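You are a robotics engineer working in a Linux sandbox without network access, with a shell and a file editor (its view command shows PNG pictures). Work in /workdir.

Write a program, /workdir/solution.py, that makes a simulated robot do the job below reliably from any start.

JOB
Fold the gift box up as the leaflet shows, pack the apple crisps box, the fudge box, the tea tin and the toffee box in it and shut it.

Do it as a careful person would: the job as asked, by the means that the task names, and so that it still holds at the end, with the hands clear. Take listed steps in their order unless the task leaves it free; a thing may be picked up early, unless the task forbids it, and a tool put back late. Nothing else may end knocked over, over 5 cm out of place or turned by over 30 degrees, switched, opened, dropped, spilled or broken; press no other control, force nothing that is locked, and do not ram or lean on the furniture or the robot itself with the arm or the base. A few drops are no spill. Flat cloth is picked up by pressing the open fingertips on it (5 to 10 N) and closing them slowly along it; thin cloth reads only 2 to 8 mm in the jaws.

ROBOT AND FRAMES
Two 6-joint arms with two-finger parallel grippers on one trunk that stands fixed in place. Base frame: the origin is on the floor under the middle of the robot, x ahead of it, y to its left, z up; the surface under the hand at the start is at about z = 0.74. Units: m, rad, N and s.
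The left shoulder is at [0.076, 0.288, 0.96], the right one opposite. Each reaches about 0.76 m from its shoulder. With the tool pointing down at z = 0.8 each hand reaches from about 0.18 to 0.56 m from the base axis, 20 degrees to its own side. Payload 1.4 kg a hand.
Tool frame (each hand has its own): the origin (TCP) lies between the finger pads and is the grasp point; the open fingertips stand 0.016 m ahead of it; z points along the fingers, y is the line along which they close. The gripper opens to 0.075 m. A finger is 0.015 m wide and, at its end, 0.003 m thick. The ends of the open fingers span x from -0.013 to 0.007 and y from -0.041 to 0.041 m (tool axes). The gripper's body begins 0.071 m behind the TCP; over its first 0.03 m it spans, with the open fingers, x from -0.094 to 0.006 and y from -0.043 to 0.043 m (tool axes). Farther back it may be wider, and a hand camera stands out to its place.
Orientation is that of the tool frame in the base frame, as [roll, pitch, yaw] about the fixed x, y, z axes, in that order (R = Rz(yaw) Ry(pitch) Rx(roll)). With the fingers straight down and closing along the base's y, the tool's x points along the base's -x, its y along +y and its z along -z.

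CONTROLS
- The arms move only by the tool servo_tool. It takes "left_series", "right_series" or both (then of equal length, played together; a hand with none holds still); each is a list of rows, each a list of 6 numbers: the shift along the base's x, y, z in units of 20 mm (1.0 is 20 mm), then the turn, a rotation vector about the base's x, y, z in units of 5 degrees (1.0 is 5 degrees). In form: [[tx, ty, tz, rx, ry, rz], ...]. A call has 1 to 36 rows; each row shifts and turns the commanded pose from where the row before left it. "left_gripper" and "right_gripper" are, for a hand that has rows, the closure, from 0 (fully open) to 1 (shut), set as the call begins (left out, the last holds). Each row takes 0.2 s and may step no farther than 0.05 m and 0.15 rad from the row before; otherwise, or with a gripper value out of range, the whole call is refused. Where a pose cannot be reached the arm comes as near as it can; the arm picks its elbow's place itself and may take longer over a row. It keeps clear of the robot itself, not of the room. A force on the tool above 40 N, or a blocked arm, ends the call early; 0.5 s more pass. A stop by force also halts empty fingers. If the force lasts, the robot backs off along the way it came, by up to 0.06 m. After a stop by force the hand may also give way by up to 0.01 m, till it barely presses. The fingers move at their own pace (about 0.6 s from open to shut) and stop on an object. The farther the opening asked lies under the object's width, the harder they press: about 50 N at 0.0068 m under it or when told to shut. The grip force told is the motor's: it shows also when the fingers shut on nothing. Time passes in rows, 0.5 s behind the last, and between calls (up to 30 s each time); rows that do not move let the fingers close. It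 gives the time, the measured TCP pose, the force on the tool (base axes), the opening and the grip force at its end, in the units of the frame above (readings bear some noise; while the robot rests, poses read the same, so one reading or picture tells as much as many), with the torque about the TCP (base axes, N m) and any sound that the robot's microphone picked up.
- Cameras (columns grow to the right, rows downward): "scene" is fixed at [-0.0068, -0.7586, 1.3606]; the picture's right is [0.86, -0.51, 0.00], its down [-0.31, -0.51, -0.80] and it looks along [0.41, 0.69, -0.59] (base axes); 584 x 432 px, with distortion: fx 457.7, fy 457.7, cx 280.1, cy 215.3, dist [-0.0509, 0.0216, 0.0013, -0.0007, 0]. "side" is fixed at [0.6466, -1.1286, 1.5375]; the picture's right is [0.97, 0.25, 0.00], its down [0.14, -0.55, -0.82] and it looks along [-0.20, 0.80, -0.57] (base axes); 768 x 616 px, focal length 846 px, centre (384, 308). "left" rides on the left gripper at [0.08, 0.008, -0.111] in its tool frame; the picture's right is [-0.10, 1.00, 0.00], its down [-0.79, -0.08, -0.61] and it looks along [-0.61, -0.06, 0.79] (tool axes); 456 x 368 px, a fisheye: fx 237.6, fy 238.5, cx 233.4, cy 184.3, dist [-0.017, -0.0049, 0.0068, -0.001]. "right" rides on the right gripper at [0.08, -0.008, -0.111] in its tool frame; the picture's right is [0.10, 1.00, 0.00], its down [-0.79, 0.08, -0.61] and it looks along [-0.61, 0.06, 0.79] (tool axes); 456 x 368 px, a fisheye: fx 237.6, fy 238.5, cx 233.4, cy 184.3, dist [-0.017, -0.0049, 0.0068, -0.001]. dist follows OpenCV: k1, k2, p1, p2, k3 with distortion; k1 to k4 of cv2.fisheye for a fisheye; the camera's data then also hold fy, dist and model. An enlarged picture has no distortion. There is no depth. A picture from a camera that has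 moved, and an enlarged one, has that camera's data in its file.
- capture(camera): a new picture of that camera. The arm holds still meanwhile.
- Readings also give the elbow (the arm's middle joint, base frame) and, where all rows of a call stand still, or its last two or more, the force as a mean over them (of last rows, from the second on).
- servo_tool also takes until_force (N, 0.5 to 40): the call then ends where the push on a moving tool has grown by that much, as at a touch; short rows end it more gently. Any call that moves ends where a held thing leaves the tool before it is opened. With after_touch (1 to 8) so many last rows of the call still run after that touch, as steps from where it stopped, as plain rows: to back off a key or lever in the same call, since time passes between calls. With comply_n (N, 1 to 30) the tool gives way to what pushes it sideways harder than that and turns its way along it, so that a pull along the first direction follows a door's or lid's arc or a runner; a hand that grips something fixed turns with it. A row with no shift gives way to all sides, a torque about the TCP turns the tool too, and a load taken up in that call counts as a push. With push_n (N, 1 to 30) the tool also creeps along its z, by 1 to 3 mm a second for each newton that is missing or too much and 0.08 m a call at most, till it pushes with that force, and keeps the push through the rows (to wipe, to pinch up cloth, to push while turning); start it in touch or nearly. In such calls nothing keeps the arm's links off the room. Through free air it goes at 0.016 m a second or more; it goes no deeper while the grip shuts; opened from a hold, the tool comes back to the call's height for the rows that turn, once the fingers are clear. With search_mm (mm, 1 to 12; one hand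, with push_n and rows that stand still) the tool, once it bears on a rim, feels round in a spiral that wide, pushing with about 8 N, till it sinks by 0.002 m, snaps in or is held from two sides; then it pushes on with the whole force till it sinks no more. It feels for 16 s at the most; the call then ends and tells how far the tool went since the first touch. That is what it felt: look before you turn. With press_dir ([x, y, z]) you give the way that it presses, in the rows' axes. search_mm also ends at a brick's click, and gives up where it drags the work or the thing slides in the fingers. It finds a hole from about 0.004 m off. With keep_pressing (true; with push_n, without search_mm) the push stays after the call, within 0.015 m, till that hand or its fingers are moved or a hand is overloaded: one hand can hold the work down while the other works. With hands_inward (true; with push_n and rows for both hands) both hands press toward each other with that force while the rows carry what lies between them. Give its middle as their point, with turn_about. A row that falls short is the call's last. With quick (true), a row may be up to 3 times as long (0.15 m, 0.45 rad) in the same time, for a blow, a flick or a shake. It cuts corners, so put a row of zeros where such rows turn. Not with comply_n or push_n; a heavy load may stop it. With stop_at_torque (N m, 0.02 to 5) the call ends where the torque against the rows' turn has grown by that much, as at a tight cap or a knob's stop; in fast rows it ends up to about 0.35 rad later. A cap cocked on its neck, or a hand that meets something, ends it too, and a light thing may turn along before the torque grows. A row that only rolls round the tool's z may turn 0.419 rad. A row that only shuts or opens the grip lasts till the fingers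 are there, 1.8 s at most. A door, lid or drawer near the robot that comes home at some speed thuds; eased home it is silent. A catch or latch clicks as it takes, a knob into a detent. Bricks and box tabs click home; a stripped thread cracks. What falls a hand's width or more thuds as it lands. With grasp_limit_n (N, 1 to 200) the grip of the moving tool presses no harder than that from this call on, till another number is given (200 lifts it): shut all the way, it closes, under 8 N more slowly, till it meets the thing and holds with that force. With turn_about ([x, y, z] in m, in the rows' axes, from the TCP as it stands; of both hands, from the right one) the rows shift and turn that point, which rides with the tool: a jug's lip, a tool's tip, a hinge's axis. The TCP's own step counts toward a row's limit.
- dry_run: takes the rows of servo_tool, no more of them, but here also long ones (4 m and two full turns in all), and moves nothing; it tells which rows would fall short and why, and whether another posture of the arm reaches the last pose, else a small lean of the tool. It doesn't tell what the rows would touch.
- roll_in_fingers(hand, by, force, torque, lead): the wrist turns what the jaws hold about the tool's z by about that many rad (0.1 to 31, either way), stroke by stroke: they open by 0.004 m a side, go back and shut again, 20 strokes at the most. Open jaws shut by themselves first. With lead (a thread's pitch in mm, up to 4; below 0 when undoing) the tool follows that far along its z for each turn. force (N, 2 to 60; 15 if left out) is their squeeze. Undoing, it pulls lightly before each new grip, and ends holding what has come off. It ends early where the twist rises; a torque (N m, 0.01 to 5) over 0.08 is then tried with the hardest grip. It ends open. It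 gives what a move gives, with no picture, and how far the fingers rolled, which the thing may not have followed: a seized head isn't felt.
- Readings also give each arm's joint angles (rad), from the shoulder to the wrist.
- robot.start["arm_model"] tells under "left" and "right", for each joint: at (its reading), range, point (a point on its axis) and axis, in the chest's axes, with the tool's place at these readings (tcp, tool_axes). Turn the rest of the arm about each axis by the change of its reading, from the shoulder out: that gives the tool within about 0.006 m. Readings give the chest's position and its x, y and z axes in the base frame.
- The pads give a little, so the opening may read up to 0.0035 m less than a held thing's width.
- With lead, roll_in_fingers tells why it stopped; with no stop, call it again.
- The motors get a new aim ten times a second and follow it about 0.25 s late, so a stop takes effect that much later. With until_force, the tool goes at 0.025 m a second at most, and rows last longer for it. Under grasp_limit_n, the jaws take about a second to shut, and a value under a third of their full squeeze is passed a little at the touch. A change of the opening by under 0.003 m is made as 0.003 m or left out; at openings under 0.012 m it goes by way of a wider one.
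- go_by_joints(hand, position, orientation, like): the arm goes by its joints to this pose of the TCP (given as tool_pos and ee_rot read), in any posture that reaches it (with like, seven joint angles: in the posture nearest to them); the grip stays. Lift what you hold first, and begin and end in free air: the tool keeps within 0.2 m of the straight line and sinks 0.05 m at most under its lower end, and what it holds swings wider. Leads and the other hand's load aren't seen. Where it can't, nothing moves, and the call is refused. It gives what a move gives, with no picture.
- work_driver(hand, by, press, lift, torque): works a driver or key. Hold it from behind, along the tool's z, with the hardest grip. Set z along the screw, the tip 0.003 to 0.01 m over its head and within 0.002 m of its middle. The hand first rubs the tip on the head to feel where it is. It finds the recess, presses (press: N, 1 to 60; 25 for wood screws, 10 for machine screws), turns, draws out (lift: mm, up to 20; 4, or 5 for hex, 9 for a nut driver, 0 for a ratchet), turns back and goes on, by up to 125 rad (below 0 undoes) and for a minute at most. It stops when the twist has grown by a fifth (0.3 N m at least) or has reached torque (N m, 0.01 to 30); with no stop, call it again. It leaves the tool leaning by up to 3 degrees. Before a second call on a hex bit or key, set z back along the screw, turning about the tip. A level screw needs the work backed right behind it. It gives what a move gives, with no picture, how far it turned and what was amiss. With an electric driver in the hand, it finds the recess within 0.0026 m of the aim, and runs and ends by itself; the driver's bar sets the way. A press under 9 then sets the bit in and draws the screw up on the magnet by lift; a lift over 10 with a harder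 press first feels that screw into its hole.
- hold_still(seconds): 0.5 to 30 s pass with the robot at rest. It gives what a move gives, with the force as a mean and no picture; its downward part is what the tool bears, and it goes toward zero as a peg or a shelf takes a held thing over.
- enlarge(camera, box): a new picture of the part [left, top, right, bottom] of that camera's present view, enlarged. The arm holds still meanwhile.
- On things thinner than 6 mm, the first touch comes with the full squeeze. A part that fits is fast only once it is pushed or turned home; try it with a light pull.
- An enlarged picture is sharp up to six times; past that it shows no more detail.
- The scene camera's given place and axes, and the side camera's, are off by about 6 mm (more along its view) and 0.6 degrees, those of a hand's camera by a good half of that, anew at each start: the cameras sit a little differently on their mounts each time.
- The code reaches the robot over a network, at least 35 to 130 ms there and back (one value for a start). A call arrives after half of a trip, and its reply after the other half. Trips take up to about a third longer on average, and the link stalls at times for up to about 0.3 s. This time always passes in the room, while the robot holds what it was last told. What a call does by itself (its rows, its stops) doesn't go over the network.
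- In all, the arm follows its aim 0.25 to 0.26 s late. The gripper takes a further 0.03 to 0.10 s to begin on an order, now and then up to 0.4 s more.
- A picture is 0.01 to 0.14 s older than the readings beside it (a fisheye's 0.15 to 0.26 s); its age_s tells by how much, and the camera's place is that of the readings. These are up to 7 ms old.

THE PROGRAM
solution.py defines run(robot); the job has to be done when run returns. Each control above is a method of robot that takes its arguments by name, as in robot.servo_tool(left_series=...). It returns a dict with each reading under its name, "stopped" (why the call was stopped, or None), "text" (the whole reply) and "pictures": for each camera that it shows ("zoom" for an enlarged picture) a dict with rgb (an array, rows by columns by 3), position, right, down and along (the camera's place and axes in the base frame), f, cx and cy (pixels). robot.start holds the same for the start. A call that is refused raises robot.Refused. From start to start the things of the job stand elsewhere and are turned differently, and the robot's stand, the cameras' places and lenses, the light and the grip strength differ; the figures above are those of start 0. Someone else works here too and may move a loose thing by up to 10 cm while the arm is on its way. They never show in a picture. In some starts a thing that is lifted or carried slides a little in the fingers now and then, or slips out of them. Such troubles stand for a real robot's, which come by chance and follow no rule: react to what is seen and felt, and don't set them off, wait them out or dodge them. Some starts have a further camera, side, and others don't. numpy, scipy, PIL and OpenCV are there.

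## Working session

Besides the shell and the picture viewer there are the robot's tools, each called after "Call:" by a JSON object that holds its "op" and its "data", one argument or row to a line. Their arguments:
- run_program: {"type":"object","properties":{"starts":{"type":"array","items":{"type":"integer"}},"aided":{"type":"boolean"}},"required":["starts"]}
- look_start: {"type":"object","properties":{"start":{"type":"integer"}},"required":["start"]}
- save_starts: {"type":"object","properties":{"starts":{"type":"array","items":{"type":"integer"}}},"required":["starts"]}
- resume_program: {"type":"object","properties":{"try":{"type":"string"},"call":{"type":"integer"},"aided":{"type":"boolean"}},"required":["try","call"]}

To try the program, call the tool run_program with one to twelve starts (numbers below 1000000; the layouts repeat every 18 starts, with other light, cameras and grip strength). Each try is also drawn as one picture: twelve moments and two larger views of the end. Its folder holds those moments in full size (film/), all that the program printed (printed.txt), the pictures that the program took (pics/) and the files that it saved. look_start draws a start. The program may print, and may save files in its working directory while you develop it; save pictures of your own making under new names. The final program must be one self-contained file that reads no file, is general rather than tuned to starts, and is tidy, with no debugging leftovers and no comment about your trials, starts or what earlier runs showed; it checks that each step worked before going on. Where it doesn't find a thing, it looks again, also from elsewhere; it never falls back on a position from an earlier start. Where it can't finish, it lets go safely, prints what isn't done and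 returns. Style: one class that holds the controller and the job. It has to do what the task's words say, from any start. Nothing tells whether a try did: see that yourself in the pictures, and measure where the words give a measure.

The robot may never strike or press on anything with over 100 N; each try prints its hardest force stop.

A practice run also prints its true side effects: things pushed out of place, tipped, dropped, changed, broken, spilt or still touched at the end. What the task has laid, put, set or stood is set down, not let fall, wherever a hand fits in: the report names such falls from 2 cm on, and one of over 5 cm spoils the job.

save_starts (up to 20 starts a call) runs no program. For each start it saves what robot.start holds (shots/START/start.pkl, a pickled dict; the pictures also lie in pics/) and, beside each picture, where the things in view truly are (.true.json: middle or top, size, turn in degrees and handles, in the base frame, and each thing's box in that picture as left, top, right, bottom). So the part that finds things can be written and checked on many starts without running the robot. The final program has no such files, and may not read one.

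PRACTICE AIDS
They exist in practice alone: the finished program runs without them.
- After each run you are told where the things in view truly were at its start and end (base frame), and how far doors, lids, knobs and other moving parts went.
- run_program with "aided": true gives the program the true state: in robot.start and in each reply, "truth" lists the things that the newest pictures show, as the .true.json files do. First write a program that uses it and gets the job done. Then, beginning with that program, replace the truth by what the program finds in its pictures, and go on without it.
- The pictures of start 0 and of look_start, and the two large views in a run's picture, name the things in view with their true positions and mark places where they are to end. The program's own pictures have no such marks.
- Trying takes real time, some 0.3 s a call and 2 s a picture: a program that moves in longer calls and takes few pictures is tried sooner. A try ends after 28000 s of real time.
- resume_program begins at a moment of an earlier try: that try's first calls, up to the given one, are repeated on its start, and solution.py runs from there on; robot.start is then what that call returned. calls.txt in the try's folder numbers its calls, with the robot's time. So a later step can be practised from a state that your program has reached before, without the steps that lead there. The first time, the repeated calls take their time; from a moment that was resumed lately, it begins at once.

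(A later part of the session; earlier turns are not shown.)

Call:
{"op": "run_program", "data": {
  "starts": [27,29,32,33,34,35,36,37,38,39,40,41],
  "aided": false
}}

```text
start 27: the program ran to its end; ended at 216 s after 128 calls; force stops 0; side effects: none; picture: runs/103_start27/film.png
truly, at the start (base frame, m): gift box middle [0.441, -0.057, 0.741], turned -70.0 degrees; apple crisps box middle [0.585, 0.253, 0.755], turned 116.0 degrees; gift box inside top [0.444, -0.055, 0.743], turned -70.0 degrees; fudge box middle [0.693, 0.158, 0.753], turned -20.0 degrees; tea tin middle [0.704, -0.42, 0.756], turned 141.0 degrees; toffee box middle [0.549, -0.362, 0.752], turned 40.0 degrees; gift box right front ear middle [0.399, -0.208, 0.741], turned to -0.0 degrees (shut 90.0, open 0.0); gift box front wall middle [0.354, -0.089, 0.741], turned to 0.0 degrees (shut 90.0, open 0.0); gift box right outer wall middle [0.487, -0.184, 0.741], turned to 0.0 degrees (shut 90.0, open 0.0); gift box right wall top middle [0.499, -0.216, 0.741], turned to 0.0 degrees (shut 90.0, open 0.0); gift box right inner wall middle [0.511, -0.248, 0.741], turned to 0.0 degrees (shut 90.0, open 0.0); gift box left front ear middle [0.311, 0.031, 0.741], turned to -0.0 degrees (shut 90.0, open 0.0); gift box right back ear middle [0.571, -0.145, 0.741], turned to 0.0 degrees (shut 90.0, open 0.0); gift box back wall middle [0.528, -0.025, 0.741], turned to -0.0 degrees (shut 90.0, open 0.0); gift box left outer wall middle [0.394, 0.07, 0.741], turned to 0.0 degrees (shut 90.0, open 0.0); gift box left wall top middle [0.382, 0.103, 0.741], turned to 0.0 degrees (shut 90.0, open 0.0)
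truly, at the end (base frame, m): gift box middle [0.443, -0.055, 0.742], turned -70.0 degrees; apple crisps box middle [0.381, 0.446, 0.755], turned -54.0 degrees; gift box inside top [0.447, -0.053, 0.743], turned -70.0 degrees; fudge box middle [0.479, 0.484, 0.753], turned -56.0 degrees; tea tin middle [0.704, -0.42, 0.756], turned 141.0 degrees; toffee box middle [0.549, -0.362, 0.752], turned 40.0 degrees; gift box right front ear middle [0.401, -0.206, 0.742], turned to 0.0 degrees (shut 90.0, open 0.0); gift box right inner wall middle [0.514, -0.246, 0.742], turned to -0.0 degrees (shut 90.0, open 0.0); gift box right wall top middle [0.502, -0.214, 0.742], turned to -0.0 degrees (shut 90.0, open 0.0); gift box right outer wall middle [0.49, -0.181, 0.742], turned to 0.0 degrees (shut 90.0, open 0.0); gift box front wall middle [0.356, -0.087, 0.742], turned to 0.0 degrees (shut 90.0, open 0.0); gift box right back ear middle [0.573, -0.143, 0.742], turned to 0.0 degrees (shut 90.0, open 0.0); gift box left inner wall middle [0.372, 0.137, 0.742], turned to -0.0 degrees (shut 90.0, open 0.0); gift box left front ear middle [0.313, 0.033, 0.742], turned to 0.0 degrees (shut 90.0, open 0.0)
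truly, parts that move: gift box right front ear turns from 90 (shut) to 0 (open) degrees: -0 at the start, -0 to -0 on the way, 0 at the end; gift box front wall turns from 90 (shut) to 0 (open) degrees: 0 at the start, 0 to 0 on the way, 0 at the end; gift box right outer wall turns from 90 (shut) to 0 (open) degrees: 0 at the start, 0 to 0 on the way, 0 at the end; gift box right wall top turns from 90 (shut) to 0 (open) degrees: 0 at the start, 0 to 0 on the way, -0 at the end; gift box right inner wall turns from 90 (shut) to 0 (open) degrees: 0 at the start, 0 to 0 on the way, -0 at the end; gift box left front ear turns from 90 (shut) to 0 (open) degrees: -0 at the start, -0 to -0 on the way, 0 at the end; gift box right back ear turns from 90 (shut) to 0 (open) degrees: 0 at the start, 0 to 0 on the way, 0 at the end; gift box back wall turns from 90 (shut) to 0 (open) degrees: -0 at the start, -0 to -0 on the way, -0 at the end
Stopped: the left hand met something on its way. Not done: set the items aside, fold the back ears, fold the back wall, fold the front wall, fold the front ears, crease the side walls, roll and latch the side walls, pack the items, shut the lid.

start 29: the program ran to its end; ended at 1052 s after 597 calls; force stops 0; side effects: none; picture: runs/103_start29/film.png
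truly, at the start (base frame, m): gift box middle [0.311, -0.088, 0.741], turned -97.0 degrees; apple crisps box middle [0.386, 0.217, 0.755], turned -125.0 degrees; gift box inside top [0.315, -0.088, 0.743], turned -97.0 degrees; fudge box middle [0.515, 0.294, 0.753], turned -150.0 degrees; tea tin middle [0.402, -0.431, 0.756], turned -115.0 degrees; toffee box middle [0.519, -0.364, 0.752], turned -163.0 degrees; gift box left inner wall middle [0.336, 0.115, 0.741], turned to 0.0 degrees (shut 90.0, open 0.0); gift box left wall top middle [0.332, 0.081, 0.741], turned to 0.0 degrees (shut 90.0, open 0.0); gift box left outer wall middle [0.327, 0.046, 0.741], turned to 0.0 degrees (shut 90.0, open 0.0); gift box right back ear middle [0.386, -0.226, 0.741], turned to 0.0 degrees (shut 90.0, open 0.0); gift box right wall top middle [0.289, -0.256, 0.741], turned to 0.0 degrees (shut 90.0, open 0.0); gift box right inner wall middle [0.285, -0.29, 0.741], turned to 0.0 degrees (shut 90.0, open 0.0); gift box right outer wall middle [0.294, -0.222, 0.741], turned to 0.0 degrees (shut 90.0, open 0.0); gift box left front ear middle [0.235, 0.05, 0.741], turned to -0.0 degrees (shut 90.0, open 0.0); gift box left back ear middle [0.417, 0.027, 0.741], turned to 0.0 degrees (shut 90.0, open 0.0); gift box right lid wing middle [0.48, -0.225, 0.741], turned to 0.0 degrees (shut 90.0, open 0.0)
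truly, at the end (base frame, m): gift box middle [0.449, -0.004, 0.741], turned -88.0 degrees; apple crisps box middle [0.481, 0.041, 0.758], turned -87.0 degrees; gift box inside top [0.453, -0.004, 0.743], turned -88.0 degrees; fudge box middle [0.487, -0.038, 0.756], turned 92.0 degrees; tea tin middle [0.432, -0.045, 0.759], turned -89.0 degrees; toffee box middle [0.429, 0.026, 0.755], turned -89.0 degrees; gift box right wall top middle [0.452, -0.104, 0.805], turned to 85.2 degrees (shut 90.0, open 0.0); gift box right front ear middle [0.417, -0.105, 0.772], turned to 89.5 degrees (shut 90.0, open 0.0); gift box left wall top middle [0.446, 0.096, 0.804], turned to 91.7 degrees (shut 90.0, open 0.0); gift box left front ear middle [0.411, 0.095, 0.772], turned to 89.5 degrees (shut 90.0, open 0.0); gift box right outer wall middle [0.452, -0.107, 0.773], turned to 89.6 degrees (shut 90.0, open 0.0); gift box left outer wall middle [0.446, 0.1, 0.773], turned to 89.6 degrees (shut 90.0, open 0.0); gift box right inner wall middle [0.452, -0.1, 0.774], turned to 94.1 degrees (shut 90.0, open 0.0); gift box right lid wing middle [0.452, -0.096, 0.779], turned to 89.0 degrees (shut 90.0, open 0.0); gift box left inner wall middle [0.446, 0.092, 0.773], turned to 87.7 degrees (shut 90.0, open 0.0); gift box left lid wing middle [0.446, 0.088, 0.779], turned to 89.0 degrees (shut 90.0, open 0.0)
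truly, parts that move: gift box left inner wall turns from 90 (shut) to 0 (open) degrees: 0 at the start, -1.4 to 114.2 on the way, 87.7 at the end; gift box left wall top turns from 90 (shut) to 0 (open) degrees: 0 at the start, 0 to 96.9 on the way, 91.7 at the end; gift box left outer wall turns from 90 (shut) to 0 (open) degrees: 0 at the start, 0 to 90.4 on the way, 89.6 at the end; gift box right back ear turns from 90 (shut) to 0 (open) degrees: 0 at the start, 0 to 172 on the way, 89.6 at the end; gift box right wall top turns from 90 (shut) to 0 (open) degrees: 0 at the start, 0 to 98.1 on the way, 85.2 at the end; gift box right inner wall turns from 90 (shut) to 0 (open) degrees: 0 at the start, -1.3 to 109.7 on the way, 94.1 at the end; gift box right outer wall turns from 90 (shut) to 0 (open) degrees: 0 at the start, 0 to 90.4 on the way, 89.6 at the end; gift box left front ear turns from 90 (shut) to 0 (open) degrees: -0 at the start, -78.1 to 172 on the way, 89.5 at the end
The box is folded, packed and shut.

start 32: the program ran to its end; ended at 1064 s after 604 calls; force stops 0; side effects: none; picture: runs/103_start32/film.png
truly, at the start (base frame, m): gift box middle [0.27, 0.069, 0.741], turned -103.0 degrees; apple crisps box middle [0.262, 0.368, 0.755], turned -131.0 degrees; gift box inside top [0.274, 0.068, 0.743], turned -103.0 degrees; fudge box middle [0.443, 0.32, 0.753], turned -89.0 degrees; tea tin middle [0.549, -0.225, 0.756], turned -18.0 degrees; toffee box middle [0.375, -0.272, 0.752], turned -99.0 degrees; gift box right outer wall middle [0.24, -0.062, 0.741], turned to 0.0 degrees (shut 90.0, open 0.0); gift box left inner wall middle [0.315, 0.268, 0.741], turned to 0.0 degrees (shut 90.0, open 0.0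); gift box right wall top middle [0.232, -0.096, 0.741], turned to 0.0 degrees (shut 90.0, open 0.0); gift box left wall top middle [0.308, 0.235, 0.741], turned to 0.0 degrees (shut 90.0, open 0.0); gift box right back ear middle [0.331, -0.075, 0.741], turned to 0.0 degrees (shut 90.0, open 0.0); gift box left outer wall middle [0.3, 0.201, 0.741], turned to 0.0 degrees (shut 90.0, open 0.0); gift box left back ear middle [0.388, 0.173, 0.741], turned to 0.0 degrees (shut 90.0, open 0.0); gift box right inner wall middle [0.225, -0.13, 0.741], turned to 0.0 degrees (shut 90.0, open 0.0); gift box right front ear middle [0.152, -0.035, 0.741], turned to -0.0 degrees (shut 90.0, open 0.0); gift box back wall middle [0.361, 0.048, 0.741], turned to -0.0 degrees (shut 90.0, open 0.0)
truly, at the end (base frame, m): gift box middle [0.43, 0.001, 0.741], turned -90.0 degrees; apple crisps box middle [0.466, 0.046, 0.758], turned 89.0 degrees; gift box inside top [0.434, 0.001, 0.743], turned -90.0 degrees; fudge box middle [0.468, -0.031, 0.756], turned 90.0 degrees; tea tin middle [0.413, -0.04, 0.759], turned 85.0 degrees; toffee box middle [0.413, 0.035, 0.755], turned -91.0 degrees; gift box left wall top middle [0.43, 0.101, 0.804], turned to 90.4 degrees (shut 90.0, open 0.0); gift box right wall top middle [0.431, -0.1, 0.804], turned to 90.8 degrees (shut 90.0, open 0.0); gift box left front ear middle [0.395, 0.101, 0.772], turned to 89.5 degrees (shut 90.0, open 0.0); gift box left outer wall middle [0.43, 0.104, 0.773], turned to 89.6 degrees (shut 90.0, open 0.0); gift box right outer wall middle [0.431, -0.103, 0.773], turned to 89.6 degrees (shut 90.0, open 0.0); gift box left inner wall middle [0.43, 0.097, 0.773], turned to 88.9 degrees (shut 90.0, open 0.0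); gift box right inner wall middle [0.431, -0.096, 0.773], turned to 88.6 degrees (shut 90.0, open 0.0); gift box left lid wing middle [0.43, 0.093, 0.779], turned to 89.0 degrees (shut 90.0, open 0.0); gift box right lid wing middle [0.431, -0.092, 0.779], turned to 89.0 degrees (shut 90.0, open 0.0); gift box right back ear middle [0.464, -0.099, 0.771], turned to 89.6 degrees (shut 90.0, open 0.0)
truly, parts that move: gift box right outer wall turns from 90 (shut) to 0 (open) degrees: 0 at the start, 0 to 90.4 on the way, 89.6 at the end; gift box left inner wall turns from 90 (shut) to 0 (open) degrees: 0 at the start, -0.7 to 114.1 on the way, 88.9 at the end; gift box right wall top turns from 90 (shut) to 0 (open) degrees: 0 at the start, 0 to 112.5 on the way, 90.8 at the end; gift box left wall top turns from 90 (shut) to 0 (open) degrees: 0 at the start, 0 to 96.8 on the way, 90.4 at the end; gift box right back ear turns from 90 (shut) to 0 (open) degrees: 0 at the start, 0 to 172 on the way, 89.6 at the end; gift box left outer wall turns from 90 (shut) to 0 (open) degrees: 0 at the start, 0 to 90.4 on the way, 89.6 at the end; gift box left back ear turns from 90 (shut) to 0 (open) degrees: 0 at the start, 0 to 172 on the way, 89.6 at the end; gift box right inner wall turns from 90 (shut) to 0 (open) degrees: 0 at the start, -1.5 to 110.1 on the way, 88.6 at the end
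The box is folded, packed and shut.

start 33: the program ran to its end; ended at 1143 s after 625 calls; force stops 0; side effects: none; picture: runs/103_start33/film.png
truly, at the start (base frame, m): gift box middle [0.427, 0.019, 0.741], turned -99.0 degrees; apple crisps box middle [0.645, 0.347, 0.755], turned -29.0 degrees; gift box inside top [0.431, 0.019, 0.743], turned -99.0 degrees; fudge box middle [0.606, 0.253, 0.753], turned -41.0 degrees; tea tin middle [0.444, -0.318, 0.756], turned 88.0 degrees; toffee box middle [0.575, -0.278, 0.752], turned 3.0 degrees; gift box right front ear middle [0.317, -0.092, 0.741], turned to -0.0 degrees (shut 90.0, open 0.0); gift box right wall top middle [0.401, -0.148, 0.741], turned to 0.0 degrees (shut 90.0, open 0.0); gift box right outer wall middle [0.406, -0.114, 0.741], turned to 0.0 degrees (shut 90.0, open 0.0); gift box right inner wall middle [0.396, -0.182, 0.741], turned to 0.0 degrees (shut 90.0, open 0.0); gift box front wall middle [0.336, 0.034, 0.741], turned to 0.0 degrees (shut 90.0, open 0.0); gift box right back ear middle [0.498, -0.121, 0.741], turned to 0.0 degrees (shut 90.0, open 0.0); gift box back wall middle [0.519, 0.005, 0.741], turned to -0.0 degrees (shut 90.0, open 0.0); gift box right lid wing middle [0.593, -0.123, 0.741], turned to 0.0 degrees (shut 90.0, open 0.0); gift box left front ear middle [0.357, 0.159, 0.741], turned to -0.0 degrees (shut 90.0, open 0.0); gift box left outer wall middle [0.448, 0.153, 0.741], turned to 0.0 degrees (shut 90.0, open 0.0)
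truly, at the end (base frame, m): gift box middle [0.442, 0.004, 0.741], turned -90.0 degrees; apple crisps box middle [0.479, 0.049, 0.758], turned -90.0 degrees; gift box inside top [0.446, 0.004, 0.743], turned -90.0 degrees; fudge box middle [0.48, -0.029, 0.756], turned 90.0 degrees; tea tin middle [0.423, -0.034, 0.759], turned 89.0 degrees; toffee box middle [0.423, 0.04, 0.755], turned 89.0 degrees; gift box left wall top middle [0.442, 0.105, 0.804], turned to 93.8 degrees (shut 90.0, open 0.0); gift box right wall top middle [0.443, -0.096, 0.804], turned to 90.6 degrees (shut 90.0, open 0.0); gift box right front ear middle [0.408, -0.096, 0.772], turned to 89.5 degrees (shut 90.0, open 0.0); gift box left front ear middle [0.408, 0.104, 0.772], turned to 89.5 degrees (shut 90.0, open 0.0); gift box right outer wall middle [0.443, -0.099, 0.773], turned to 89.6 degrees (shut 90.0, open 0.0); gift box left outer wall middle [0.442, 0.108, 0.773], turned to 89.6 degrees (shut 90.0, open 0.0); gift box right inner wall middle [0.443, -0.092, 0.773], turned to 88.8 degrees (shut 90.0, open 0.0); gift box left inner wall middle [0.442, 0.101, 0.773], turned to 85.5 degrees (shut 90.0, open 0.0); gift box left lid wing middle [0.442, 0.097, 0.779], turned to 89.0 degrees (shut 90.0, open 0.0); gift box right lid wing middle [0.443, -0.088, 0.779], turned to 89.0 degrees (shut 90.0, open 0.0)
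truly, parts that move: gift box right front ear turns from 90 (shut) to 0 (open) degrees: -0 at the start, -78.7 to 172 on the way, 89.5 at the end; gift box right wall top turns from 90 (shut) to 0 (open) degrees: 0 at the start, 0 to 111.8 on the way, 90.6 at the end; gift box right outer wall turns from 90 (shut) to 0 (open) degrees: 0 at the start, -4.4 to 90.4 on the way, 89.6 at the end; gift box right inner wall turns from 90 (shut) to 0 (open) degrees: 0 at the start, -1.5 to 109.4 on the way, 88.8 at the end; gift box front wall turns from 90 (shut) to 0 (open) degrees: 0 at the start, 0 to 161.4 on the way, 89.2 at the end; gift box right back ear turns from 90 (shut) to 0 (open) degrees: 0 at the start, 0 to 172 on the way, 89.6 at the end; gift box back wall turns from 90 (shut) to 0 (open) degrees: -0 at the start, -0.1 to 92.2 on the way, 91.2 at the end; gift box right lid wing turns from 90 (shut) to 0 (open) degrees: 0 at the start, -1.4 to 93.3 on the way, 89 at the end
The box is folded, packed and shut.

start 34: the program ran to its end; ended at 1170 s after 664 calls; force stops 0; side effects: none; picture: runs/103_start34/film.png
truly, at the start (base frame, m): gift box middle [0.248, 0.049, 0.741], turned -69.0 degrees; apple crisps box middle [0.44, 0.392, 0.755], turned 29.0 degrees; gift box inside top [0.252, 0.051, 0.743], turned -69.0 degrees; fudge box middle [0.281, 0.407, 0.753], turned 106.0 degrees; tea tin middle [0.544, -0.263, 0.756], turned 13.0 degrees; toffee box middle [0.259, -0.307, 0.752], turned -44.0 degrees; gift box left lid wing middle [0.379, 0.224, 0.741], turned to 0.0 degrees (shut 90.0, open 0.0); gift box left back ear middle [0.287, 0.201, 0.741], turned to 0.0 degrees (shut 90.0, open 0.0); gift box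 lid middle [0.42, 0.116, 0.741], turned to -0.0 degrees (shut 90.0, open 0.0); gift box back wall middle [0.335, 0.083, 0.741], turned to -0.0 degrees (shut 90.0, open 0.0); gift box left outer wall middle [0.199, 0.175, 0.741], turned to 0.0 degrees (shut 90.0, open 0.0); gift box left wall top middle [0.186, 0.207, 0.741], turned to 0.0 degrees (shut 90.0, open 0.0); gift box left inner wall middle [0.174, 0.239, 0.741], turned to 0.0 degrees (shut 90.0, open 0.0); gift box tuck flap middle [0.502, 0.148, 0.741], turned to -0.0 degrees (shut 90.0, open 0.0); gift box left front ear middle [0.116, 0.135, 0.741], turned to -0.0 degrees (shut 90.0, open 0.0); gift box right lid wing middle [0.463, 0.009, 0.741], turned to 0.0 degrees (shut 90.0, open 0.0)
truly, at the end (base frame, m): gift box middle [0.441, -0.01, 0.741], turned -91.0 degrees; apple crisps box middle [0.479, 0.032, 0.758], turned -91.0 degrees; gift box inside top [0.445, -0.01, 0.743], turned -91.0 degrees; fudge box middle [0.477, -0.044, 0.756], turned -91.0 degrees; tea tin middle [0.425, -0.054, 0.759], turned 88.0 degrees; toffee box middle [0.426, 0.023, 0.755], turned 88.0 degrees; gift box right wall top middle [0.438, -0.11, 0.805], turned to 88.6 degrees (shut 90.0, open 0.0); gift box right front ear middle [0.404, -0.109, 0.772], turned to 89.5 degrees (shut 90.0, open 0.0); gift box left wall top middle [0.443, 0.09, 0.804], turned to 92.4 degrees (shut 90.0, open 0.0); gift box right outer wall middle [0.438, -0.114, 0.773], turned to 89.6 degrees (shut 90.0, open 0.0); gift box left front ear middle [0.409, 0.091, 0.772], turned to 89.5 degrees (shut 90.0, open 0.0); gift box right inner wall middle [0.438, -0.106, 0.774], turned to 90.8 degrees (shut 90.0, open 0.0); gift box right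 lid wing middle [0.439, -0.102, 0.779], turned to 89.0 degrees (shut 90.0, open 0.0); gift box left outer wall middle [0.443, 0.093, 0.773], turned to 89.6 degrees (shut 90.0, open 0.0); gift box left inner wall middle [0.443, 0.086, 0.773], turned to 86.9 degrees (shut 90.0, open 0.0); gift box left lid wing middle [0.443, 0.082, 0.779], turned to 89.0 degrees (shut 90.0, open 0.0)
truly, parts that move: gift box left lid wing turns from 90 (shut) to 0 (open) degrees: 0 at the start, -4.8 to 94.4 on the way, 89 at the end; gift box left back ear turns from 90 (shut) to 0 (open) degrees: 0 at the start, 0 to 172 on the way, 89.6 at the end; gift box lid turns from 90 (shut) to 0 (open) degrees: -0 at the start, -2.5 to 91 on the way, 91 at the end; gift box back wall turns from 90 (shut) to 0 (open) degrees: -0 at the start, -0.3 to 92.2 on the way, 91.2 at the end; gift box left outer wall turns from 90 (shut) to 0 (open) degrees: 0 at the start, 0 to 90.3 on the way, 89.6 at the end; gift box left wall top turns from 90 (shut) to 0 (open) degrees: 0 at the start, 0 to 113.2 on the way, 92.4 at the end; gift box left inner wall turns from 90 (shut) to 0 (open) degrees: 0 at the start, -1.5 to 112.5 on the way, 86.9 at the end; gift box tuck flap turns from 90 (shut) to 0 (open) degrees: -0 at the start, -5 to 127.1 on the way, 88.6 at the end
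The box is folded, packed and shut.

start 35: the program ran to its end; ended at 1104 s after 619 calls; force stops 0; side effects: none; picture: runs/103_start35/film.png
truly, at the start (base frame, m): gift box middle [0.305, 0.053, 0.741], turned -94.0 degrees; apple crisps box middle [0.312, 0.455, 0.755], turned -164.0 degrees; gift box inside top [0.309, 0.053, 0.743], turned -94.0 degrees; fudge box middle [0.474, 0.261, 0.753], turned -81.0 degrees; tea tin middle [0.39, -0.176, 0.756], turned 65.0 degrees; toffee box middle [0.351, -0.291, 0.752], turned 168.0 degrees; gift box right outer wall middle [0.295, -0.081, 0.741], turned to 0.0 degrees (shut 90.0, open 0.0); gift box right front ear middle [0.204, -0.067, 0.741], turned to -0.0 degrees (shut 90.0, open 0.0); gift box right wall top middle [0.292, -0.116, 0.741], turned to 0.0 degrees (shut 90.0, open 0.0); gift box right inner wall middle [0.29, -0.15, 0.741], turned to 0.0 degrees (shut 90.0, open 0.0); gift box front wall middle [0.212, 0.06, 0.741], turned to 0.0 degrees (shut 90.0, open 0.0); gift box right back ear middle [0.387, -0.08, 0.741], turned to 0.0 degrees (shut 90.0, open 0.0); gift box back wall middle [0.398, 0.047, 0.741], turned to -0.0 degrees (shut 90.0, open 0.0); gift box left outer wall middle [0.314, 0.188, 0.741], turned to 0.0 degrees (shut 90.0, open 0.0); gift box left wall top middle [0.317, 0.223, 0.741], turned to 0.0 degrees (shut 90.0, open 0.0); gift box left front ear middle [0.222, 0.187, 0.741], turned to -0.0 degrees (shut 90.0, open 0.0)
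truly, at the end (base frame, m): gift box middle [0.442, 0.016, 0.741], turned -88.0 degrees; apple crisps box middle [0.476, 0.064, 0.758], turned 92.0 degrees; gift box inside top [0.446, 0.016, 0.743], turned -88.0 degrees; fudge box middle [0.48, -0.013, 0.756], turned 93.0 degrees; tea tin middle [0.425, -0.025, 0.759], turned 93.0 degrees; toffee box middle [0.421, 0.051, 0.755], turned 90.0 degrees; gift box left wall top middle [0.439, 0.116, 0.804], turned to 93.9 degrees (shut 90.0, open 0.0); gift box right wall top middle [0.445, -0.085, 0.805], turned to 89.4 degrees (shut 90.0, open 0.0); gift box right front ear middle [0.41, -0.086, 0.772], turned to 89.5 degrees (shut 90.0, open 0.0); gift box left front ear middle [0.405, 0.115, 0.772], turned to 89.5 degrees (shut 90.0, open 0.0); gift box left outer wall middle [0.439, 0.119, 0.773], turned to 89.6 degrees (shut 90.0, open 0.0); gift box right outer wall middle [0.445, -0.088, 0.773], turned to 89.6 degrees (shut 90.0, open 0.0); gift box left inner wall middle [0.439, 0.112, 0.773], turned to 85.5 degrees (shut 90.0, open 0.0); gift box right inner wall middle [0.444, -0.081, 0.774], turned to 90.0 degrees (shut 90.0, open 0.0); gift box left lid wing middle [0.44, 0.108, 0.779], turned to 89.0 degrees (shut 90.0, open 0.0); gift box right lid wing middle [0.445, -0.077, 0.779], turned to 89.0 degrees (shut 90.0, open 0.0)
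truly, parts that move: gift box right outer wall turns from 90 (shut) to 0 (open) degrees: 0 at the start, 0 to 90.4 on the way, 89.6 at the end; gift box right front ear turns from 90 (shut) to 0 (open) degrees: -0 at the start, -77.8 to 172 on the way, 89.5 at the end; gift box right wall top turns from 90 (shut) to 0 (open) degrees: 0 at the start, 0 to 109.5 on the way, 89.4 at the end; gift box right inner wall turns from 90 (shut) to 0 (open) degrees: 0 at the start, -1.7 to 109.3 on the way, 90 at the end; gift box front wall turns from 90 (shut) to 0 (open) degrees: 0 at the start, 0 to 161.1 on the way, 89.2 at the end; gift box right back ear turns from 90 (shut) to 0 (open) degrees: 0 at the start, 0 to 172 on the way, 89.6 at the end; gift box back wall turns from 90 (shut) to 0 (open) degrees: -0 at the start, -0.1 to 92.2 on the way, 91.2 at the end; gift box left outer wall turns from 90 (shut) to 0 (open) degrees: 0 at the start, 0 to 90.2 on the way, 89.6 at the end
The box is folded, packed and shut.

start 36: the program ran to its end; ended at 1222 s after 650 calls; force stops 0; side effects: none; picture: runs/103_start36/film.png
truly, at the start (base frame, m): gift box middle [0.342, -0.112, 0.741], turned -74.0 degrees; apple crisps box middle [0.467, 0.264, 0.755], turned 56.0 degrees; gift box inside top [0.346, -0.111, 0.743], turned -74.0 degrees; fudge box middle [0.469, 0.147, 0.753], turned 85.0 degrees; tea tin middle [0.338, -0.477, 0.756], turned -158.0 degrees; toffee box middle [0.572, -0.274, 0.752], turned 176.0 degrees; gift box right front ear middle [0.287, -0.259, 0.741], turned to -0.0 degrees (shut 90.0, open 0.0); gift box right outer wall middle [0.378, -0.242, 0.741], turned to 0.0 degrees (shut 90.0, open 0.0);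 gift box right wall top middle [0.387, -0.275, 0.741], turned to 0.0 degrees (shut 90.0, open 0.0); gift box right inner wall middle [0.396, -0.308, 0.741], turned to 0.0 degrees (shut 90.0, open 0.0); gift box front wall middle [0.252, -0.137, 0.741], turned to 0.0 degrees (shut 90.0, open 0.0); gift box right back ear middle [0.464, -0.21, 0.741], turned to 0.0 degrees (shut 90.0, open 0.0); gift box back wall middle [0.431, -0.087, 0.741], turned to -0.0 degrees (shut 90.0, open 0.0); gift box right lid wing middle [0.551, -0.173, 0.741], turned to 0.0 degrees (shut 90.0, open 0.0); gift box left front ear middle [0.219, -0.014, 0.741], turned to -0.0 degrees (shut 90.0, open 0.0); gift box left outer wall middle [0.306, 0.018, 0.741], turned to 0.0 degrees (shut 90.0, open 0.0)
truly, at the end (base frame, m): gift box middle [0.43, 0.01, 0.741], turned -89.0 degrees; apple crisps box middle [0.467, 0.053, 0.758], turned 91.0 degrees; gift box inside top [0.434, 0.01, 0.743], turned -89.0 degrees; fudge box middle [0.465, -0.023, 0.756], turned -87.0 degrees; tea tin middle [0.412, -0.03, 0.759], turned -91.0 degrees; toffee box middle [0.413, 0.044, 0.755], turned -91.0 degrees; gift box left wall top middle [0.429, 0.11, 0.804], turned to 93.9 degrees (shut 90.0, open 0.0); gift box right wall top middle [0.432, -0.09, 0.805], turned to 90.0 degrees (shut 90.0, open 0.0); gift box right front ear middle [0.397, -0.09, 0.772], turned to 89.5 degrees (shut 90.0, open 0.0); gift box left outer wall middle [0.429, 0.114, 0.773], turned to 89.6 degrees (shut 90.0, open 0.0); gift box left inner wall middle [0.429, 0.107, 0.773], turned to 85.4 degrees (shut 90.0, open 0.0); gift box left lid wing middle [0.429, 0.103, 0.779], turned to 89.0 degrees (shut 90.0, open 0.0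); gift box right outer wall middle [0.432, -0.093, 0.773], turned to 89.6 degrees (shut 90.0, open 0.0); gift box right inner wall middle [0.432, -0.086, 0.773], turned to 89.3 degrees (shut 90.0, open 0.0); gift box right lid wing middle [0.432, -0.082, 0.779], turned to 89.0 degrees (shut 90.0, open 0.0); gift box left back ear middle [0.463, 0.111, 0.771], turned to 89.6 degrees (shut 90.0, open 0.0)
truly, parts that move: gift box right front ear turns from 90 (shut) to 0 (open) degrees: -0 at the start, -78.1 to 172 on the way, 89.5 at the end; gift box right outer wall turns from 90 (shut) to 0 (open) degrees: 0 at the start, 0 to 90.4 on the way, 89.6 at the end; gift box right wall top turns from 90 (shut) to 0 (open) degrees: 0 at the start, 0 to 111.5 on the way, 90 at the end; gift box right inner wall turns from 90 (shut) to 0 (open) degrees: 0 at the start, -1.8 to 109.1 on the way, 89.3 at the end; gift box front wall turns from 90 (shut) to 0 (open) degrees: 0 at the start, 0 to 161.2 on the way, 89.2 at the end; gift box right back ear turns from 90 (shut) to 0 (open) degrees: 0 at the start, 0 to 172 on the way, 89.6 at the end; gift box back wall turns from 90 (shut) to 0 (open) degrees: -0 at the start, -0 to 92.2 on the way, 91.2 at the end; gift box right lid wing turns from 90 (shut) to 0 (open) degrees: 0 at the start, -1.5 to 94.4 on the way, 89 at the end
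The box is folded, packed and shut.

start 37: the program ran to its end; ended at 1021 s after 583 calls; force stops 0; side effects: none; picture: runs/103_start37/film.png
truly, at the start (base frame, m): gift box middle [0.353, 0.136, 0.741], turned -106.0 degrees; apple crisps box middle [0.521, 0.425, 0.755], turned -43.0 degrees; gift box inside top [0.357, 0.135, 0.743], turned -106.0 degrees; fudge box middle [0.54, 0.287, 0.753], turned 6.0 degrees; tea tin middle [0.473, -0.351, 0.756], turned 117.0 degrees; toffee box middle [0.602, -0.275, 0.752], turned -156.0 degrees; gift box left front ear middle [0.301, 0.284, 0.741], turned to -0.0 degrees (shut 90.0, open 0.0); gift box left outer wall middle [0.391, 0.266, 0.741], turned to 0.0 degrees (shut 90.0, open 0.0); gift box front wall middle [0.264, 0.162, 0.741], turned to 0.0 degrees (shut 90.0, open 0.0); gift box left wall top middle [0.401, 0.299, 0.741], turned to 0.0 degrees (shut 90.0, open 0.0); gift box left inner wall middle [0.411, 0.332, 0.741], turned to 0.0 degrees (shut 90.0, open 0.0); gift box left back ear middle [0.477, 0.232, 0.741], turned to 0.0 degrees (shut 90.0, open 0.0); gift box back wall middle [0.443, 0.11, 0.741], turned to -0.0 degrees (shut 90.0, open 0.0); gift box right front ear middle [0.23, 0.04, 0.741], turned to -0.0 degrees (shut 90.0, open 0.0); gift box right outer wall middle [0.315, 0.006, 0.741], turned to 0.0 degrees (shut 90.0, open 0.0); gift box left lid wing middle [0.564, 0.195, 0.741], turned to 0.0 degrees (shut 90.0, open 0.0)
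truly, at the end (base frame, m): gift box middle [0.422, 0.001, 0.741], turned -93.0 degrees; apple crisps box middle [0.461, 0.044, 0.758], turned -93.0 degrees; fudge box middle [0.46, -0.032, 0.756], turned -92.0 degrees; tea tin middle [0.404, -0.04, 0.759], turned -93.0 degrees; toffee box middle [0.409, 0.036, 0.755], turned -93.0 degrees; gift box right wall top middle [0.418, -0.099, 0.805], turned to 90.1 degrees (shut 90.0, open 0.0); gift box right front ear middle [0.384, -0.097, 0.772], turned to 89.5 degrees (shut 90.0, open 0.0); gift box left wall top middle [0.427, 0.101, 0.804], turned to 92.7 degrees (shut 90.0, open 0.0); gift box left front ear middle [0.392, 0.103, 0.772], turned to 89.5 degrees (shut 90.0, open 0.0); gift box right outer wall middle [0.418, -0.102, 0.773], turned to 89.6 degrees (shut 90.0, open 0.0); gift box right inner wall middle [0.418, -0.095, 0.773], turned to 89.3 degrees (shut 90.0, open 0.0); gift box right lid wing middle [0.419, -0.091, 0.779], turned to 89.0 degrees (shut 90.0, open 0.0); gift box left outer wall middle [0.427, 0.105, 0.773], turned to 89.6 degrees (shut 90.0, open 0.0); gift box left inner wall middle [0.426, 0.098, 0.773], turned to 86.6 degrees (shut 90.0, open 0.0); gift box left lid wing middle [0.427, 0.094, 0.779], turned to 89.0 degrees (shut 90.0, open 0.0); gift box right back ear middle [0.451, -0.1, 0.771], turned to 89.6 degrees (shut 90.0, open 0.0)
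truly, parts that move: gift box left front ear turns from 90 (shut) to 0 (open) degrees: -0 at the start, -78.9 to 172 on the way, 89.5 at the end; gift box left outer wall turns from 90 (shut) to 0 (open) degrees: 0 at the start, 0 to 90.4 on the way, 89.6 at the end; gift box front wall turns from 90 (shut) to 0 (open) degrees: 0 at the start, 0 to 161.6 on the way, 89.2 at the end; gift box left wall top turns from 90 (shut) to 0 (open) degrees: 0 at the start, 0 to 104.3 on the way, 92.7 at the end; gift box left inner wall turns from 90 (shut) to 0 (open) degrees: 0 at the start, -1 to 110.8 on the way, 86.6 at the end; gift box left back ear turns from 90 (shut) to 0 (open) degrees: 0 at the start, 0 to 172 on the way, 89.6 at the end; gift box back wall turns from 90 (shut) to 0 (open) degrees: -0 at the start, -0 to 92.2 on the way, 91.2 at the end; gift box right front ear turns from 90 (shut) to 0 (open) degrees: -0 at the start, -78.9 to 172 on the way, 89.5 at the end
The box is folded, packed and shut.

start 38: the program ran to its end; ended at 1145 s after 647 calls; force stops 0; side effects: none; picture: runs/103_start38/film.png
truly, at the start (base frame, m): gift box middle [0.318, -0.043, 0.741], turned -59.0 degrees; apple crisps box middle [0.395, 0.31, 0.755], turned 5.0 degrees; gift box inside top [0.322, -0.041, 0.743], turned -59.0 degrees; fudge box middle [0.598, 0.378, 0.753], turned 95.0 degrees; tea tin middle [0.625, -0.302, 0.756], turned -35.0 degrees; toffee box middle [0.53, -0.193, 0.752], turned 110.0 degrees; gift box left back ear middle [0.332, 0.113, 0.741], turned to 0.0 degrees (shut 90.0, open 0.0); gift box left wall top middle [0.231, 0.103, 0.741], turned to 0.0 degrees (shut 90.0, open 0.0); gift box left outer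 wall middle [0.249, 0.073, 0.741], turned to 0.0 degrees (shut 90.0, open 0.0); gift box left inner wall middle [0.214, 0.132, 0.741], turned to 0.0 degrees (shut 90.0, open 0.0); gift box left lid wing middle [0.418, 0.151, 0.741], turned to 0.0 degrees (shut 90.0, open 0.0); gift box back wall middle [0.398, 0.005, 0.741], turned to -0.0 degrees (shut 90.0, open 0.0); gift box left front ear middle [0.174, 0.019, 0.741], turned to -0.0 degrees (shut 90.0, open 0.0); gift box lid middle [0.477, 0.052, 0.741], turned to -0.0 degrees (shut 90.0, open 0.0); gift box front wall middle [0.239, -0.091, 0.741], turned to 0.0 degrees (shut 90.0, open 0.0); gift box right inner wall middle [0.423, -0.218, 0.741], turned to 0.0 degrees (shut 90.0, open 0.0)
truly, at the end (base frame, m): gift box middle [0.447, -0.003, 0.741], turned -87.0 degrees; apple crisps box middle [0.481, 0.04, 0.758], turned -87.0 degrees; gift box inside top [0.451, -0.003, 0.743], turned -87.0 degrees; fudge box middle [0.486, -0.034, 0.756], turned -88.0 degrees; tea tin middle [0.428, -0.047, 0.759], turned 91.0 degrees; toffee box middle [0.427, 0.029, 0.755], turned 92.0 degrees; gift box right wall top middle [0.451, -0.103, 0.805], turned to 85.5 degrees (shut 90.0, open 0.0); gift box right front ear middle [0.417, -0.104, 0.772], turned to 89.5 degrees (shut 90.0, open 0.0); gift box left wall top middle [0.443, 0.097, 0.804], turned to 92.2 degrees (shut 90.0, open 0.0); gift box left front ear middle [0.408, 0.096, 0.772], turned to 89.5 degrees (shut 90.0, open 0.0); gift box right outer wall middle [0.452, -0.106, 0.773], turned to 89.6 degrees (shut 90.0, open 0.0); gift box left outer wall middle [0.443, 0.101, 0.773], turned to 89.6 degrees (shut 90.0, open 0.0); gift box right inner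 wall middle [0.451, -0.099, 0.774], turned to 93.9 degrees (shut 90.0, open 0.0); gift box right lid wing middle [0.451, -0.095, 0.779], turned to 89.0 degrees (shut 90.0, open 0.0); gift box left inner wall middle [0.443, 0.094, 0.773], turned to 87.2 degrees (shut 90.0, open 0.0); gift box left lid wing middle [0.443, 0.09, 0.779], turned to 89.0 degrees (shut 90.0, open 0.0)
truly, parts that move: gift box left back ear turns from 90 (shut) to 0 (open) degrees: 0 at the start, 0 to 172 on the way, 89.6 at the end; gift box left wall top turns from 90 (shut) to 0 (open) degrees: 0 at the start, 0 to 110.2 on the way, 92.2 at the end; gift box left outer wall turns from 90 (shut) to 0 (open) degrees: 0 at the start, 0 to 90.2 on the way, 89.6 at the end; gift box left inner wall turns from 90 (shut) to 0 (open) degrees: 0 at the start, -1.6 to 110.8 on the way, 87.2 at the end; gift box left lid wing turns from 90 (shut) to 0 (open) degrees: 0 at the start, -3.9 to 93 on the way, 89 at the end; gift box back wall turns from 90 (shut) to 0 (open) degrees: -0 at the start, -0 to 92.2 on the way, 91.2 at the end; gift box left front ear turns from 90 (shut) to 0 (open) degrees: -0 at the start, -78.9 to 172 on the way, 89.5 at the end; gift box lid turns from 90 (shut) to 0 (open) degrees: -0 at the start, -3.7 to 91 on the way, 91 at the end
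The box is folded, packed and shut.

start 39: the program ran to its end; ended at 1231 s after 685 calls; force stops 0; side effects: none; picture: runs/103_start39/film.png
truly, at the start (base frame, m): gift box middle [0.404, -0.202, 0.741], turned -60.0 degrees; apple crisps box middle [0.638, 0.273, 0.755], turned -42.0 degrees; gift box inside top [0.408, -0.2, 0.743], turned -60.0 degrees; fudge box middle [0.512, 0.107, 0.753], turned 18.0 degrees; tea tin middle [0.645, -0.379, 0.756], turned 169.0 degrees; toffee box middle [0.626, -0.567, 0.752], turned 85.0 degrees; gift box left inner wall middle [0.301, -0.026, 0.741], turned to 0.0 degrees (shut 90.0, open 0.0); gift box left wall top middle [0.318, -0.056, 0.741], turned to 0.0 degrees (shut 90.0, open 0.0); gift box front wall middle [0.324, -0.249, 0.741], turned to 0.0 degrees (shut 90.0, open 0.0); gift box left outer wall middle [0.336, -0.086, 0.741], turned to 0.0 degrees (shut 90.0, open 0.0); gift box left front ear middle [0.261, -0.138, 0.741], turned to -0.0 degrees (shut 90.0, open 0.0); gift box left back ear middle [0.419, -0.046, 0.741], turned to 0.0 degrees (shut 90.0, open 0.0); gift box right front ear middle [0.389, -0.358, 0.741], turned to -0.0 degrees (shut 90.0, open 0.0); gift box right outer wall middle [0.472, -0.319, 0.741], turned to 0.0 degrees (shut 90.0, open 0.0); gift box left lid wing middle [0.506, -0.009, 0.741], turned to 0.0 degrees (shut 90.0, open 0.0); gift box back wall middle [0.485, -0.155, 0.741], turned to -0.0 degrees (shut 90.0, open 0.0)
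truly, at the end (base frame, m): gift box middle [0.44, -0.004, 0.741], turned -90.0 degrees; apple crisps box middle [0.477, 0.042, 0.758], turned 90.0 degrees; gift box inside top [0.444, -0.004, 0.743], turned -90.0 degrees; fudge box middle [0.477, -0.037, 0.756], turned -91.0 degrees; tea tin middle [0.42, -0.045, 0.759], turned -92.0 degrees; toffee box middle [0.421, 0.032, 0.755], turned 90.0 degrees; gift box right wall top middle [0.44, -0.104, 0.805], turned to 90.0 degrees (shut 90.0, open 0.0); gift box left wall top middle [0.44, 0.096, 0.804], turned to 93.8 degrees (shut 90.0, open 0.0); gift box right front ear middle [0.405, -0.104, 0.772], turned to 89.5 degrees (shut 90.0, open 0.0); gift box left front ear middle [0.406, 0.096, 0.772], turned to 89.5 degrees (shut 90.0, open 0.0); gift box right outer wall middle [0.44, -0.107, 0.773], turned to 89.6 degrees (shut 90.0, open 0.0); gift box left outer wall middle [0.44, 0.1, 0.773], turned to 89.6 degrees (shut 90.0, open 0.0); gift box right inner wall middle [0.44, -0.1, 0.773], turned to 89.3 degrees (shut 90.0, open 0.0); gift box right lid wing middle [0.44, -0.096, 0.779], turned to 89.0 degrees (shut 90.0, open 0.0); gift box left inner wall middle [0.44, 0.093, 0.773], turned to 85.6 degrees (shut 90.0, open 0.0); gift box left lid wing middle [0.44, 0.089, 0.779], turned to 89.0 degrees (shut 90.0, open 0.0)
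truly, parts that move: gift box left inner wall turns from 90 (shut) to 0 (open) degrees: 0 at the start, -1.5 to 110.8 on the way, 85.6 at the end; gift box left wall top turns from 90 (shut) to 0 (open) degrees: 0 at the start, 0 to 112.2 on the way, 93.8 at the end; gift box front wall turns from 90 (shut) to 0 (open) degrees: 0 at the start, 0 to 161.4 on the way, 89.2 at the end; gift box left outer wall turns from 90 (shut) to 0 (open) degrees: 0 at the start, 0 to 90.4 on the way, 89.6 at the end; gift box left front ear turns from 90 (shut) to 0 (open) degrees: -0 at the start, -78.7 to 172 on the way, 89.5 at the end; gift box left back ear turns from 90 (shut) to 0 (open) degrees: 0 at the start, 0 to 172 on the way, 89.6 at the end; gift box right front ear turns from 90 (shut) to 0 (open) degrees: -0 at the start, -78.7 to 172 on the way, 89.5 at the end; gift box right outer wall turns from 90 (shut) to 0 (open) degrees: 0 at the start, 0 to 90.4 on the way, 89.6 at the end
The box is folded, packed and shut.

start 40: the program ran to its end; ended at 1156 s after 650 calls; force stops 0; side effects: none; picture: runs/103_start40/film.png
truly, at the start (base frame, m): gift box middle [0.426, -0.054, 0.741], turned -56.0 degrees; apple crisps box middle [0.384, 0.227, 0.755], turned -172.0 degrees; gift box inside top [0.429, -0.051, 0.743], turned -56.0 degrees; fudge box middle [0.627, 0.295, 0.753], turned 179.0 degrees; tea tin middle [0.51, -0.407, 0.756], turned 159.0 degrees; toffee box middle [0.73, -0.201, 0.752], turned 44.0 degrees; gift box left wall top middle [0.33, 0.086, 0.741], turned to 0.0 degrees (shut 90.0, open 0.0); gift box left inner wall middle [0.31, 0.115, 0.741], turned to 0.0 degrees (shut 90.0, open 0.0); gift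 box left outer wall middle [0.35, 0.058, 0.741], turned to 0.0 degrees (shut 90.0, open 0.0); gift box front wall middle [0.349, -0.106, 0.741], turned to 0.0 degrees (shut 90.0, open 0.0); gift box right front ear middle [0.422, -0.211, 0.741], turned to -0.0 degrees (shut 90.0, open 0.0); gift box left front ear middle [0.278, 0.0, 0.741], turned to -0.0 degrees (shut 90.0, open 0.0); gift box left back ear middle [0.429, 0.103, 0.741], turned to 0.0 degrees (shut 90.0, open 0.0); gift box right outer wall middle [0.502, -0.165, 0.741], turned to 0.0 degrees (shut 90.0, open 0.0); gift box right wall top middle [0.522, -0.194, 0.741], turned to 0.0 degrees (shut 90.0, open 0.0); gift box right inner wall middle [0.541, -0.222, 0.741], turned to 0.0 degrees (shut 90.0, open 0.0)
truly, at the end (base frame, m): gift box middle [0.439, -0.005, 0.741], turned -91.0 degrees; apple crisps box middle [0.476, 0.037, 0.758], turned 89.0 degrees; gift box inside top [0.443, -0.005, 0.743], turned -91.0 degrees; fudge box middle [0.474, -0.039, 0.756], turned 90.0 degrees; tea tin middle [0.419, -0.046, 0.759], turned -93.0 degrees; toffee box middle [0.423, 0.031, 0.755], turned 87.0 degrees; gift box right wall top middle [0.437, -0.105, 0.805], turned to 89.5 degrees (shut 90.0, open 0.0); gift box right front ear middle [0.402, -0.104, 0.772], turned to 89.5 degrees (shut 90.0, open 0.0); gift box left wall top middle [0.44, 0.095, 0.805], turned to 87.5 degrees (shut 90.0, open 0.0); gift box left front ear middle [0.406, 0.096, 0.772], turned to 89.5 degrees (shut 90.0, open 0.0); gift box right outer wall middle [0.437, -0.108, 0.773], turned to 89.6 degrees (shut 90.0, open 0.0); gift box right inner wall middle [0.437, -0.101, 0.774], turned to 89.9 degrees (shut 90.0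, open 0.0); gift box left outer wall middle [0.441, 0.099, 0.773], turned to 89.6 degrees (shut 90.0, open 0.0); gift box right lid wing middle [0.437, -0.097, 0.779], turned to 89.0 degrees (shut 90.0, open 0.0); gift box left inner wall middle [0.44, 0.092, 0.774], turned to 91.9 degrees (shut 90.0, open 0.0); gift box left lid wing middle [0.441, 0.088, 0.779], turned to 89.0 degrees (shut 90.0, open 0.0)
truly, parts that move: gift box left wall top turns from 90 (shut) to 0 (open) degrees: 0 at the start, 0 to 91.6 on the way, 87.5 at the end; gift box left inner wall turns from 90 (shut) to 0 (open) degrees: 0 at the start, -0.5 to 110.6 on the way, 91.9 at the end; gift box left outer wall turns from 90 (shut) to 0 (open) degrees: 0 at the start, 0 to 90.4 on the way, 89.6 at the end; gift box front wall turns from 90 (shut) to 0 (open) degrees: 0 at the start, 0 to 161.4 on the way, 89.2 at the end; gift box right front ear turns from 90 (shut) to 0 (open) degrees: -0 at the start, -78.7 to 172 on the way, 89.5 at the end; gift box left front ear turns from 90 (shut) to 0 (open) degrees: -0 at the start, -78.7 to 172 on the way, 89.5 at the end; gift box left back ear turns from 90 (shut) to 0 (open) degrees: 0 at the start, 0 to 172 on the way, 89.6 at the end; gift box right outer wall turns from 90 (shut) to 0 (open) degrees: 0 at the start, 0 to 90.4 on the way, 89.6 at the end
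The box is folded, packed and shut.

start 41: the program ran to its end; ended at 916 s after 489 calls; force stops 0; side effects: none; picture: runs/103_start41/film.png
truly, at the start (base frame, m): gift box middle [0.304, -0.066, 0.741], turned -119.0 degrees; apple crisps box middle [0.404, 0.214, 0.755], turned -54.0 degrees; gift box inside top [0.307, -0.068, 0.743], turned -119.0 degrees; fudge box middle [0.554, 0.044, 0.753], turned 81.0 degrees; tea tin middle [0.42, -0.559, 0.756], turned -13.0 degrees; toffee box middle [0.413, -0.341, 0.752], turned -100.0 degrees; gift box left front ear middle [0.286, 0.09, 0.741], turned to -0.0 degrees (shut 90.0, open 0.0); gift box right back ear middle [0.321, -0.222, 0.741], turned to 0.0 degrees (shut 90.0, open 0.0); gift box right inner wall middle [0.204, -0.244, 0.741], turned to 0.0 degrees (shut 90.0, open 0.0); gift box front wall middle [0.223, -0.021, 0.741], turned to 0.0 degrees (shut 90.0, open 0.0); gift box left outer wall middle [0.37, 0.052, 0.741], turned to 0.0 degrees (shut 90.0, open 0.0); gift box right wall top middle [0.22, -0.214, 0.741], turned to 0.0 degrees (shut 90.0, open 0.0); gift box right outer wall middle [0.238, -0.184, 0.741], turned to 0.0 degrees (shut 90.0, open 0.0); gift box left wall top middle [0.387, 0.082, 0.741], turned to 0.0 degrees (shut 90.0, open 0.0); gift box right lid wing middle [0.409, -0.258, 0.741], turned to 0.0 degrees (shut 90.0, open 0.0); gift box left inner wall middle [0.404, 0.112, 0.741], turned to 0.0 degrees (shut 90.0, open 0.0)
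truly, at the end (base frame, m): gift box middle [0.408, -0.017, 0.741], turned -93.0 degrees; apple crisps box middle [0.293, 0.443, 0.755], turned -55.0 degrees; gift box inside top [0.412, -0.017, 0.743], turned -93.0 degrees; fudge box middle [0.399, 0.473, 0.753], turned -54.0 degrees; tea tin middle [0.42, -0.559, 0.756], turned -13.0 degrees; toffee box middle [0.293, -0.441, 0.752], turned -125.0 degrees; gift box right inner wall middle [0.398, -0.186, 0.811], turned to 0.3 degrees (shut 90.0, open 0.0); gift box right front ear middle [0.367, -0.115, 0.772], turned to 90.1 degrees (shut 90.0, open 0.0); gift box right back ear middle [0.464, -0.121, 0.782], turned to 88.7 degrees (shut 90.0, open 0.0); gift box right wall top middle [0.398, -0.175, 0.778], turned to 39.7 degrees (shut 90.0, open 0.0); gift box right outer wall middle [0.4, -0.147, 0.758], turned to 31.7 degrees (shut 90.0, open 0.0); gift box left wall top middle [0.416, 0.125, 0.795], turned to 42.0 degrees (shut 90.0, open 0.0); gift box left inner wall middle [0.414, 0.097, 0.811], turned to 60.2 degrees (shut 90.0, open 0.0); gift box front wall middle [0.346, -0.013, 0.773], turned to 89.5 degrees (shut 90.0, open 0.0); gift box right lid wing middle [0.548, -0.141, 0.831], turned to -1.3 degrees (shut 90.0, open 0.0); gift box left outer wall middle [0.415, 0.106, 0.766], turned to 51.7 degrees (shut 90.0, open 0.0)
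truly, parts that move: gift box left front ear turns from 90 (shut) to 0 (open) degrees: -0 at the start, -78.7 to 172 on the way, 89.8 at the end; gift box right back ear turns from 90 (shut) to 0 (open) degrees: 0 at the start, 0 to 172 on the way, 88.7 at the end; gift box right inner wall turns from 90 (shut) to 0 (open) degrees: 0 at the start, -1.2 to 7.1 on the way, 0.3 at the end; gift box front wall turns from 90 (shut) to 0 (open) degrees: 0 at the start, 0 to 161.4 on the way, 89.5 at the end; gift box left outer wall turns from 90 (shut) to 0 (open) degrees: 0 at the start, 0 to 91.2 on the way, 51.7 at the end; gift box right wall top turns from 90 (shut) to 0 (open) degrees: 0 at the start, 0 to 110.3 on the way, 39.7 at the end; gift box right outer wall turns from 90 (shut) to 0 (open) degrees: 0 at the start, 0 to 86.6 on the way, 31.7 at the end; gift box left wall top turns from 90 (shut) to 0 (open) degrees: 0 at the start, 0 to 105 on the way, 42 at the end
Stopped: the tabs of a side wall did not click. Not done: roll and latch the side walls, pack the items, shut the lid.
```

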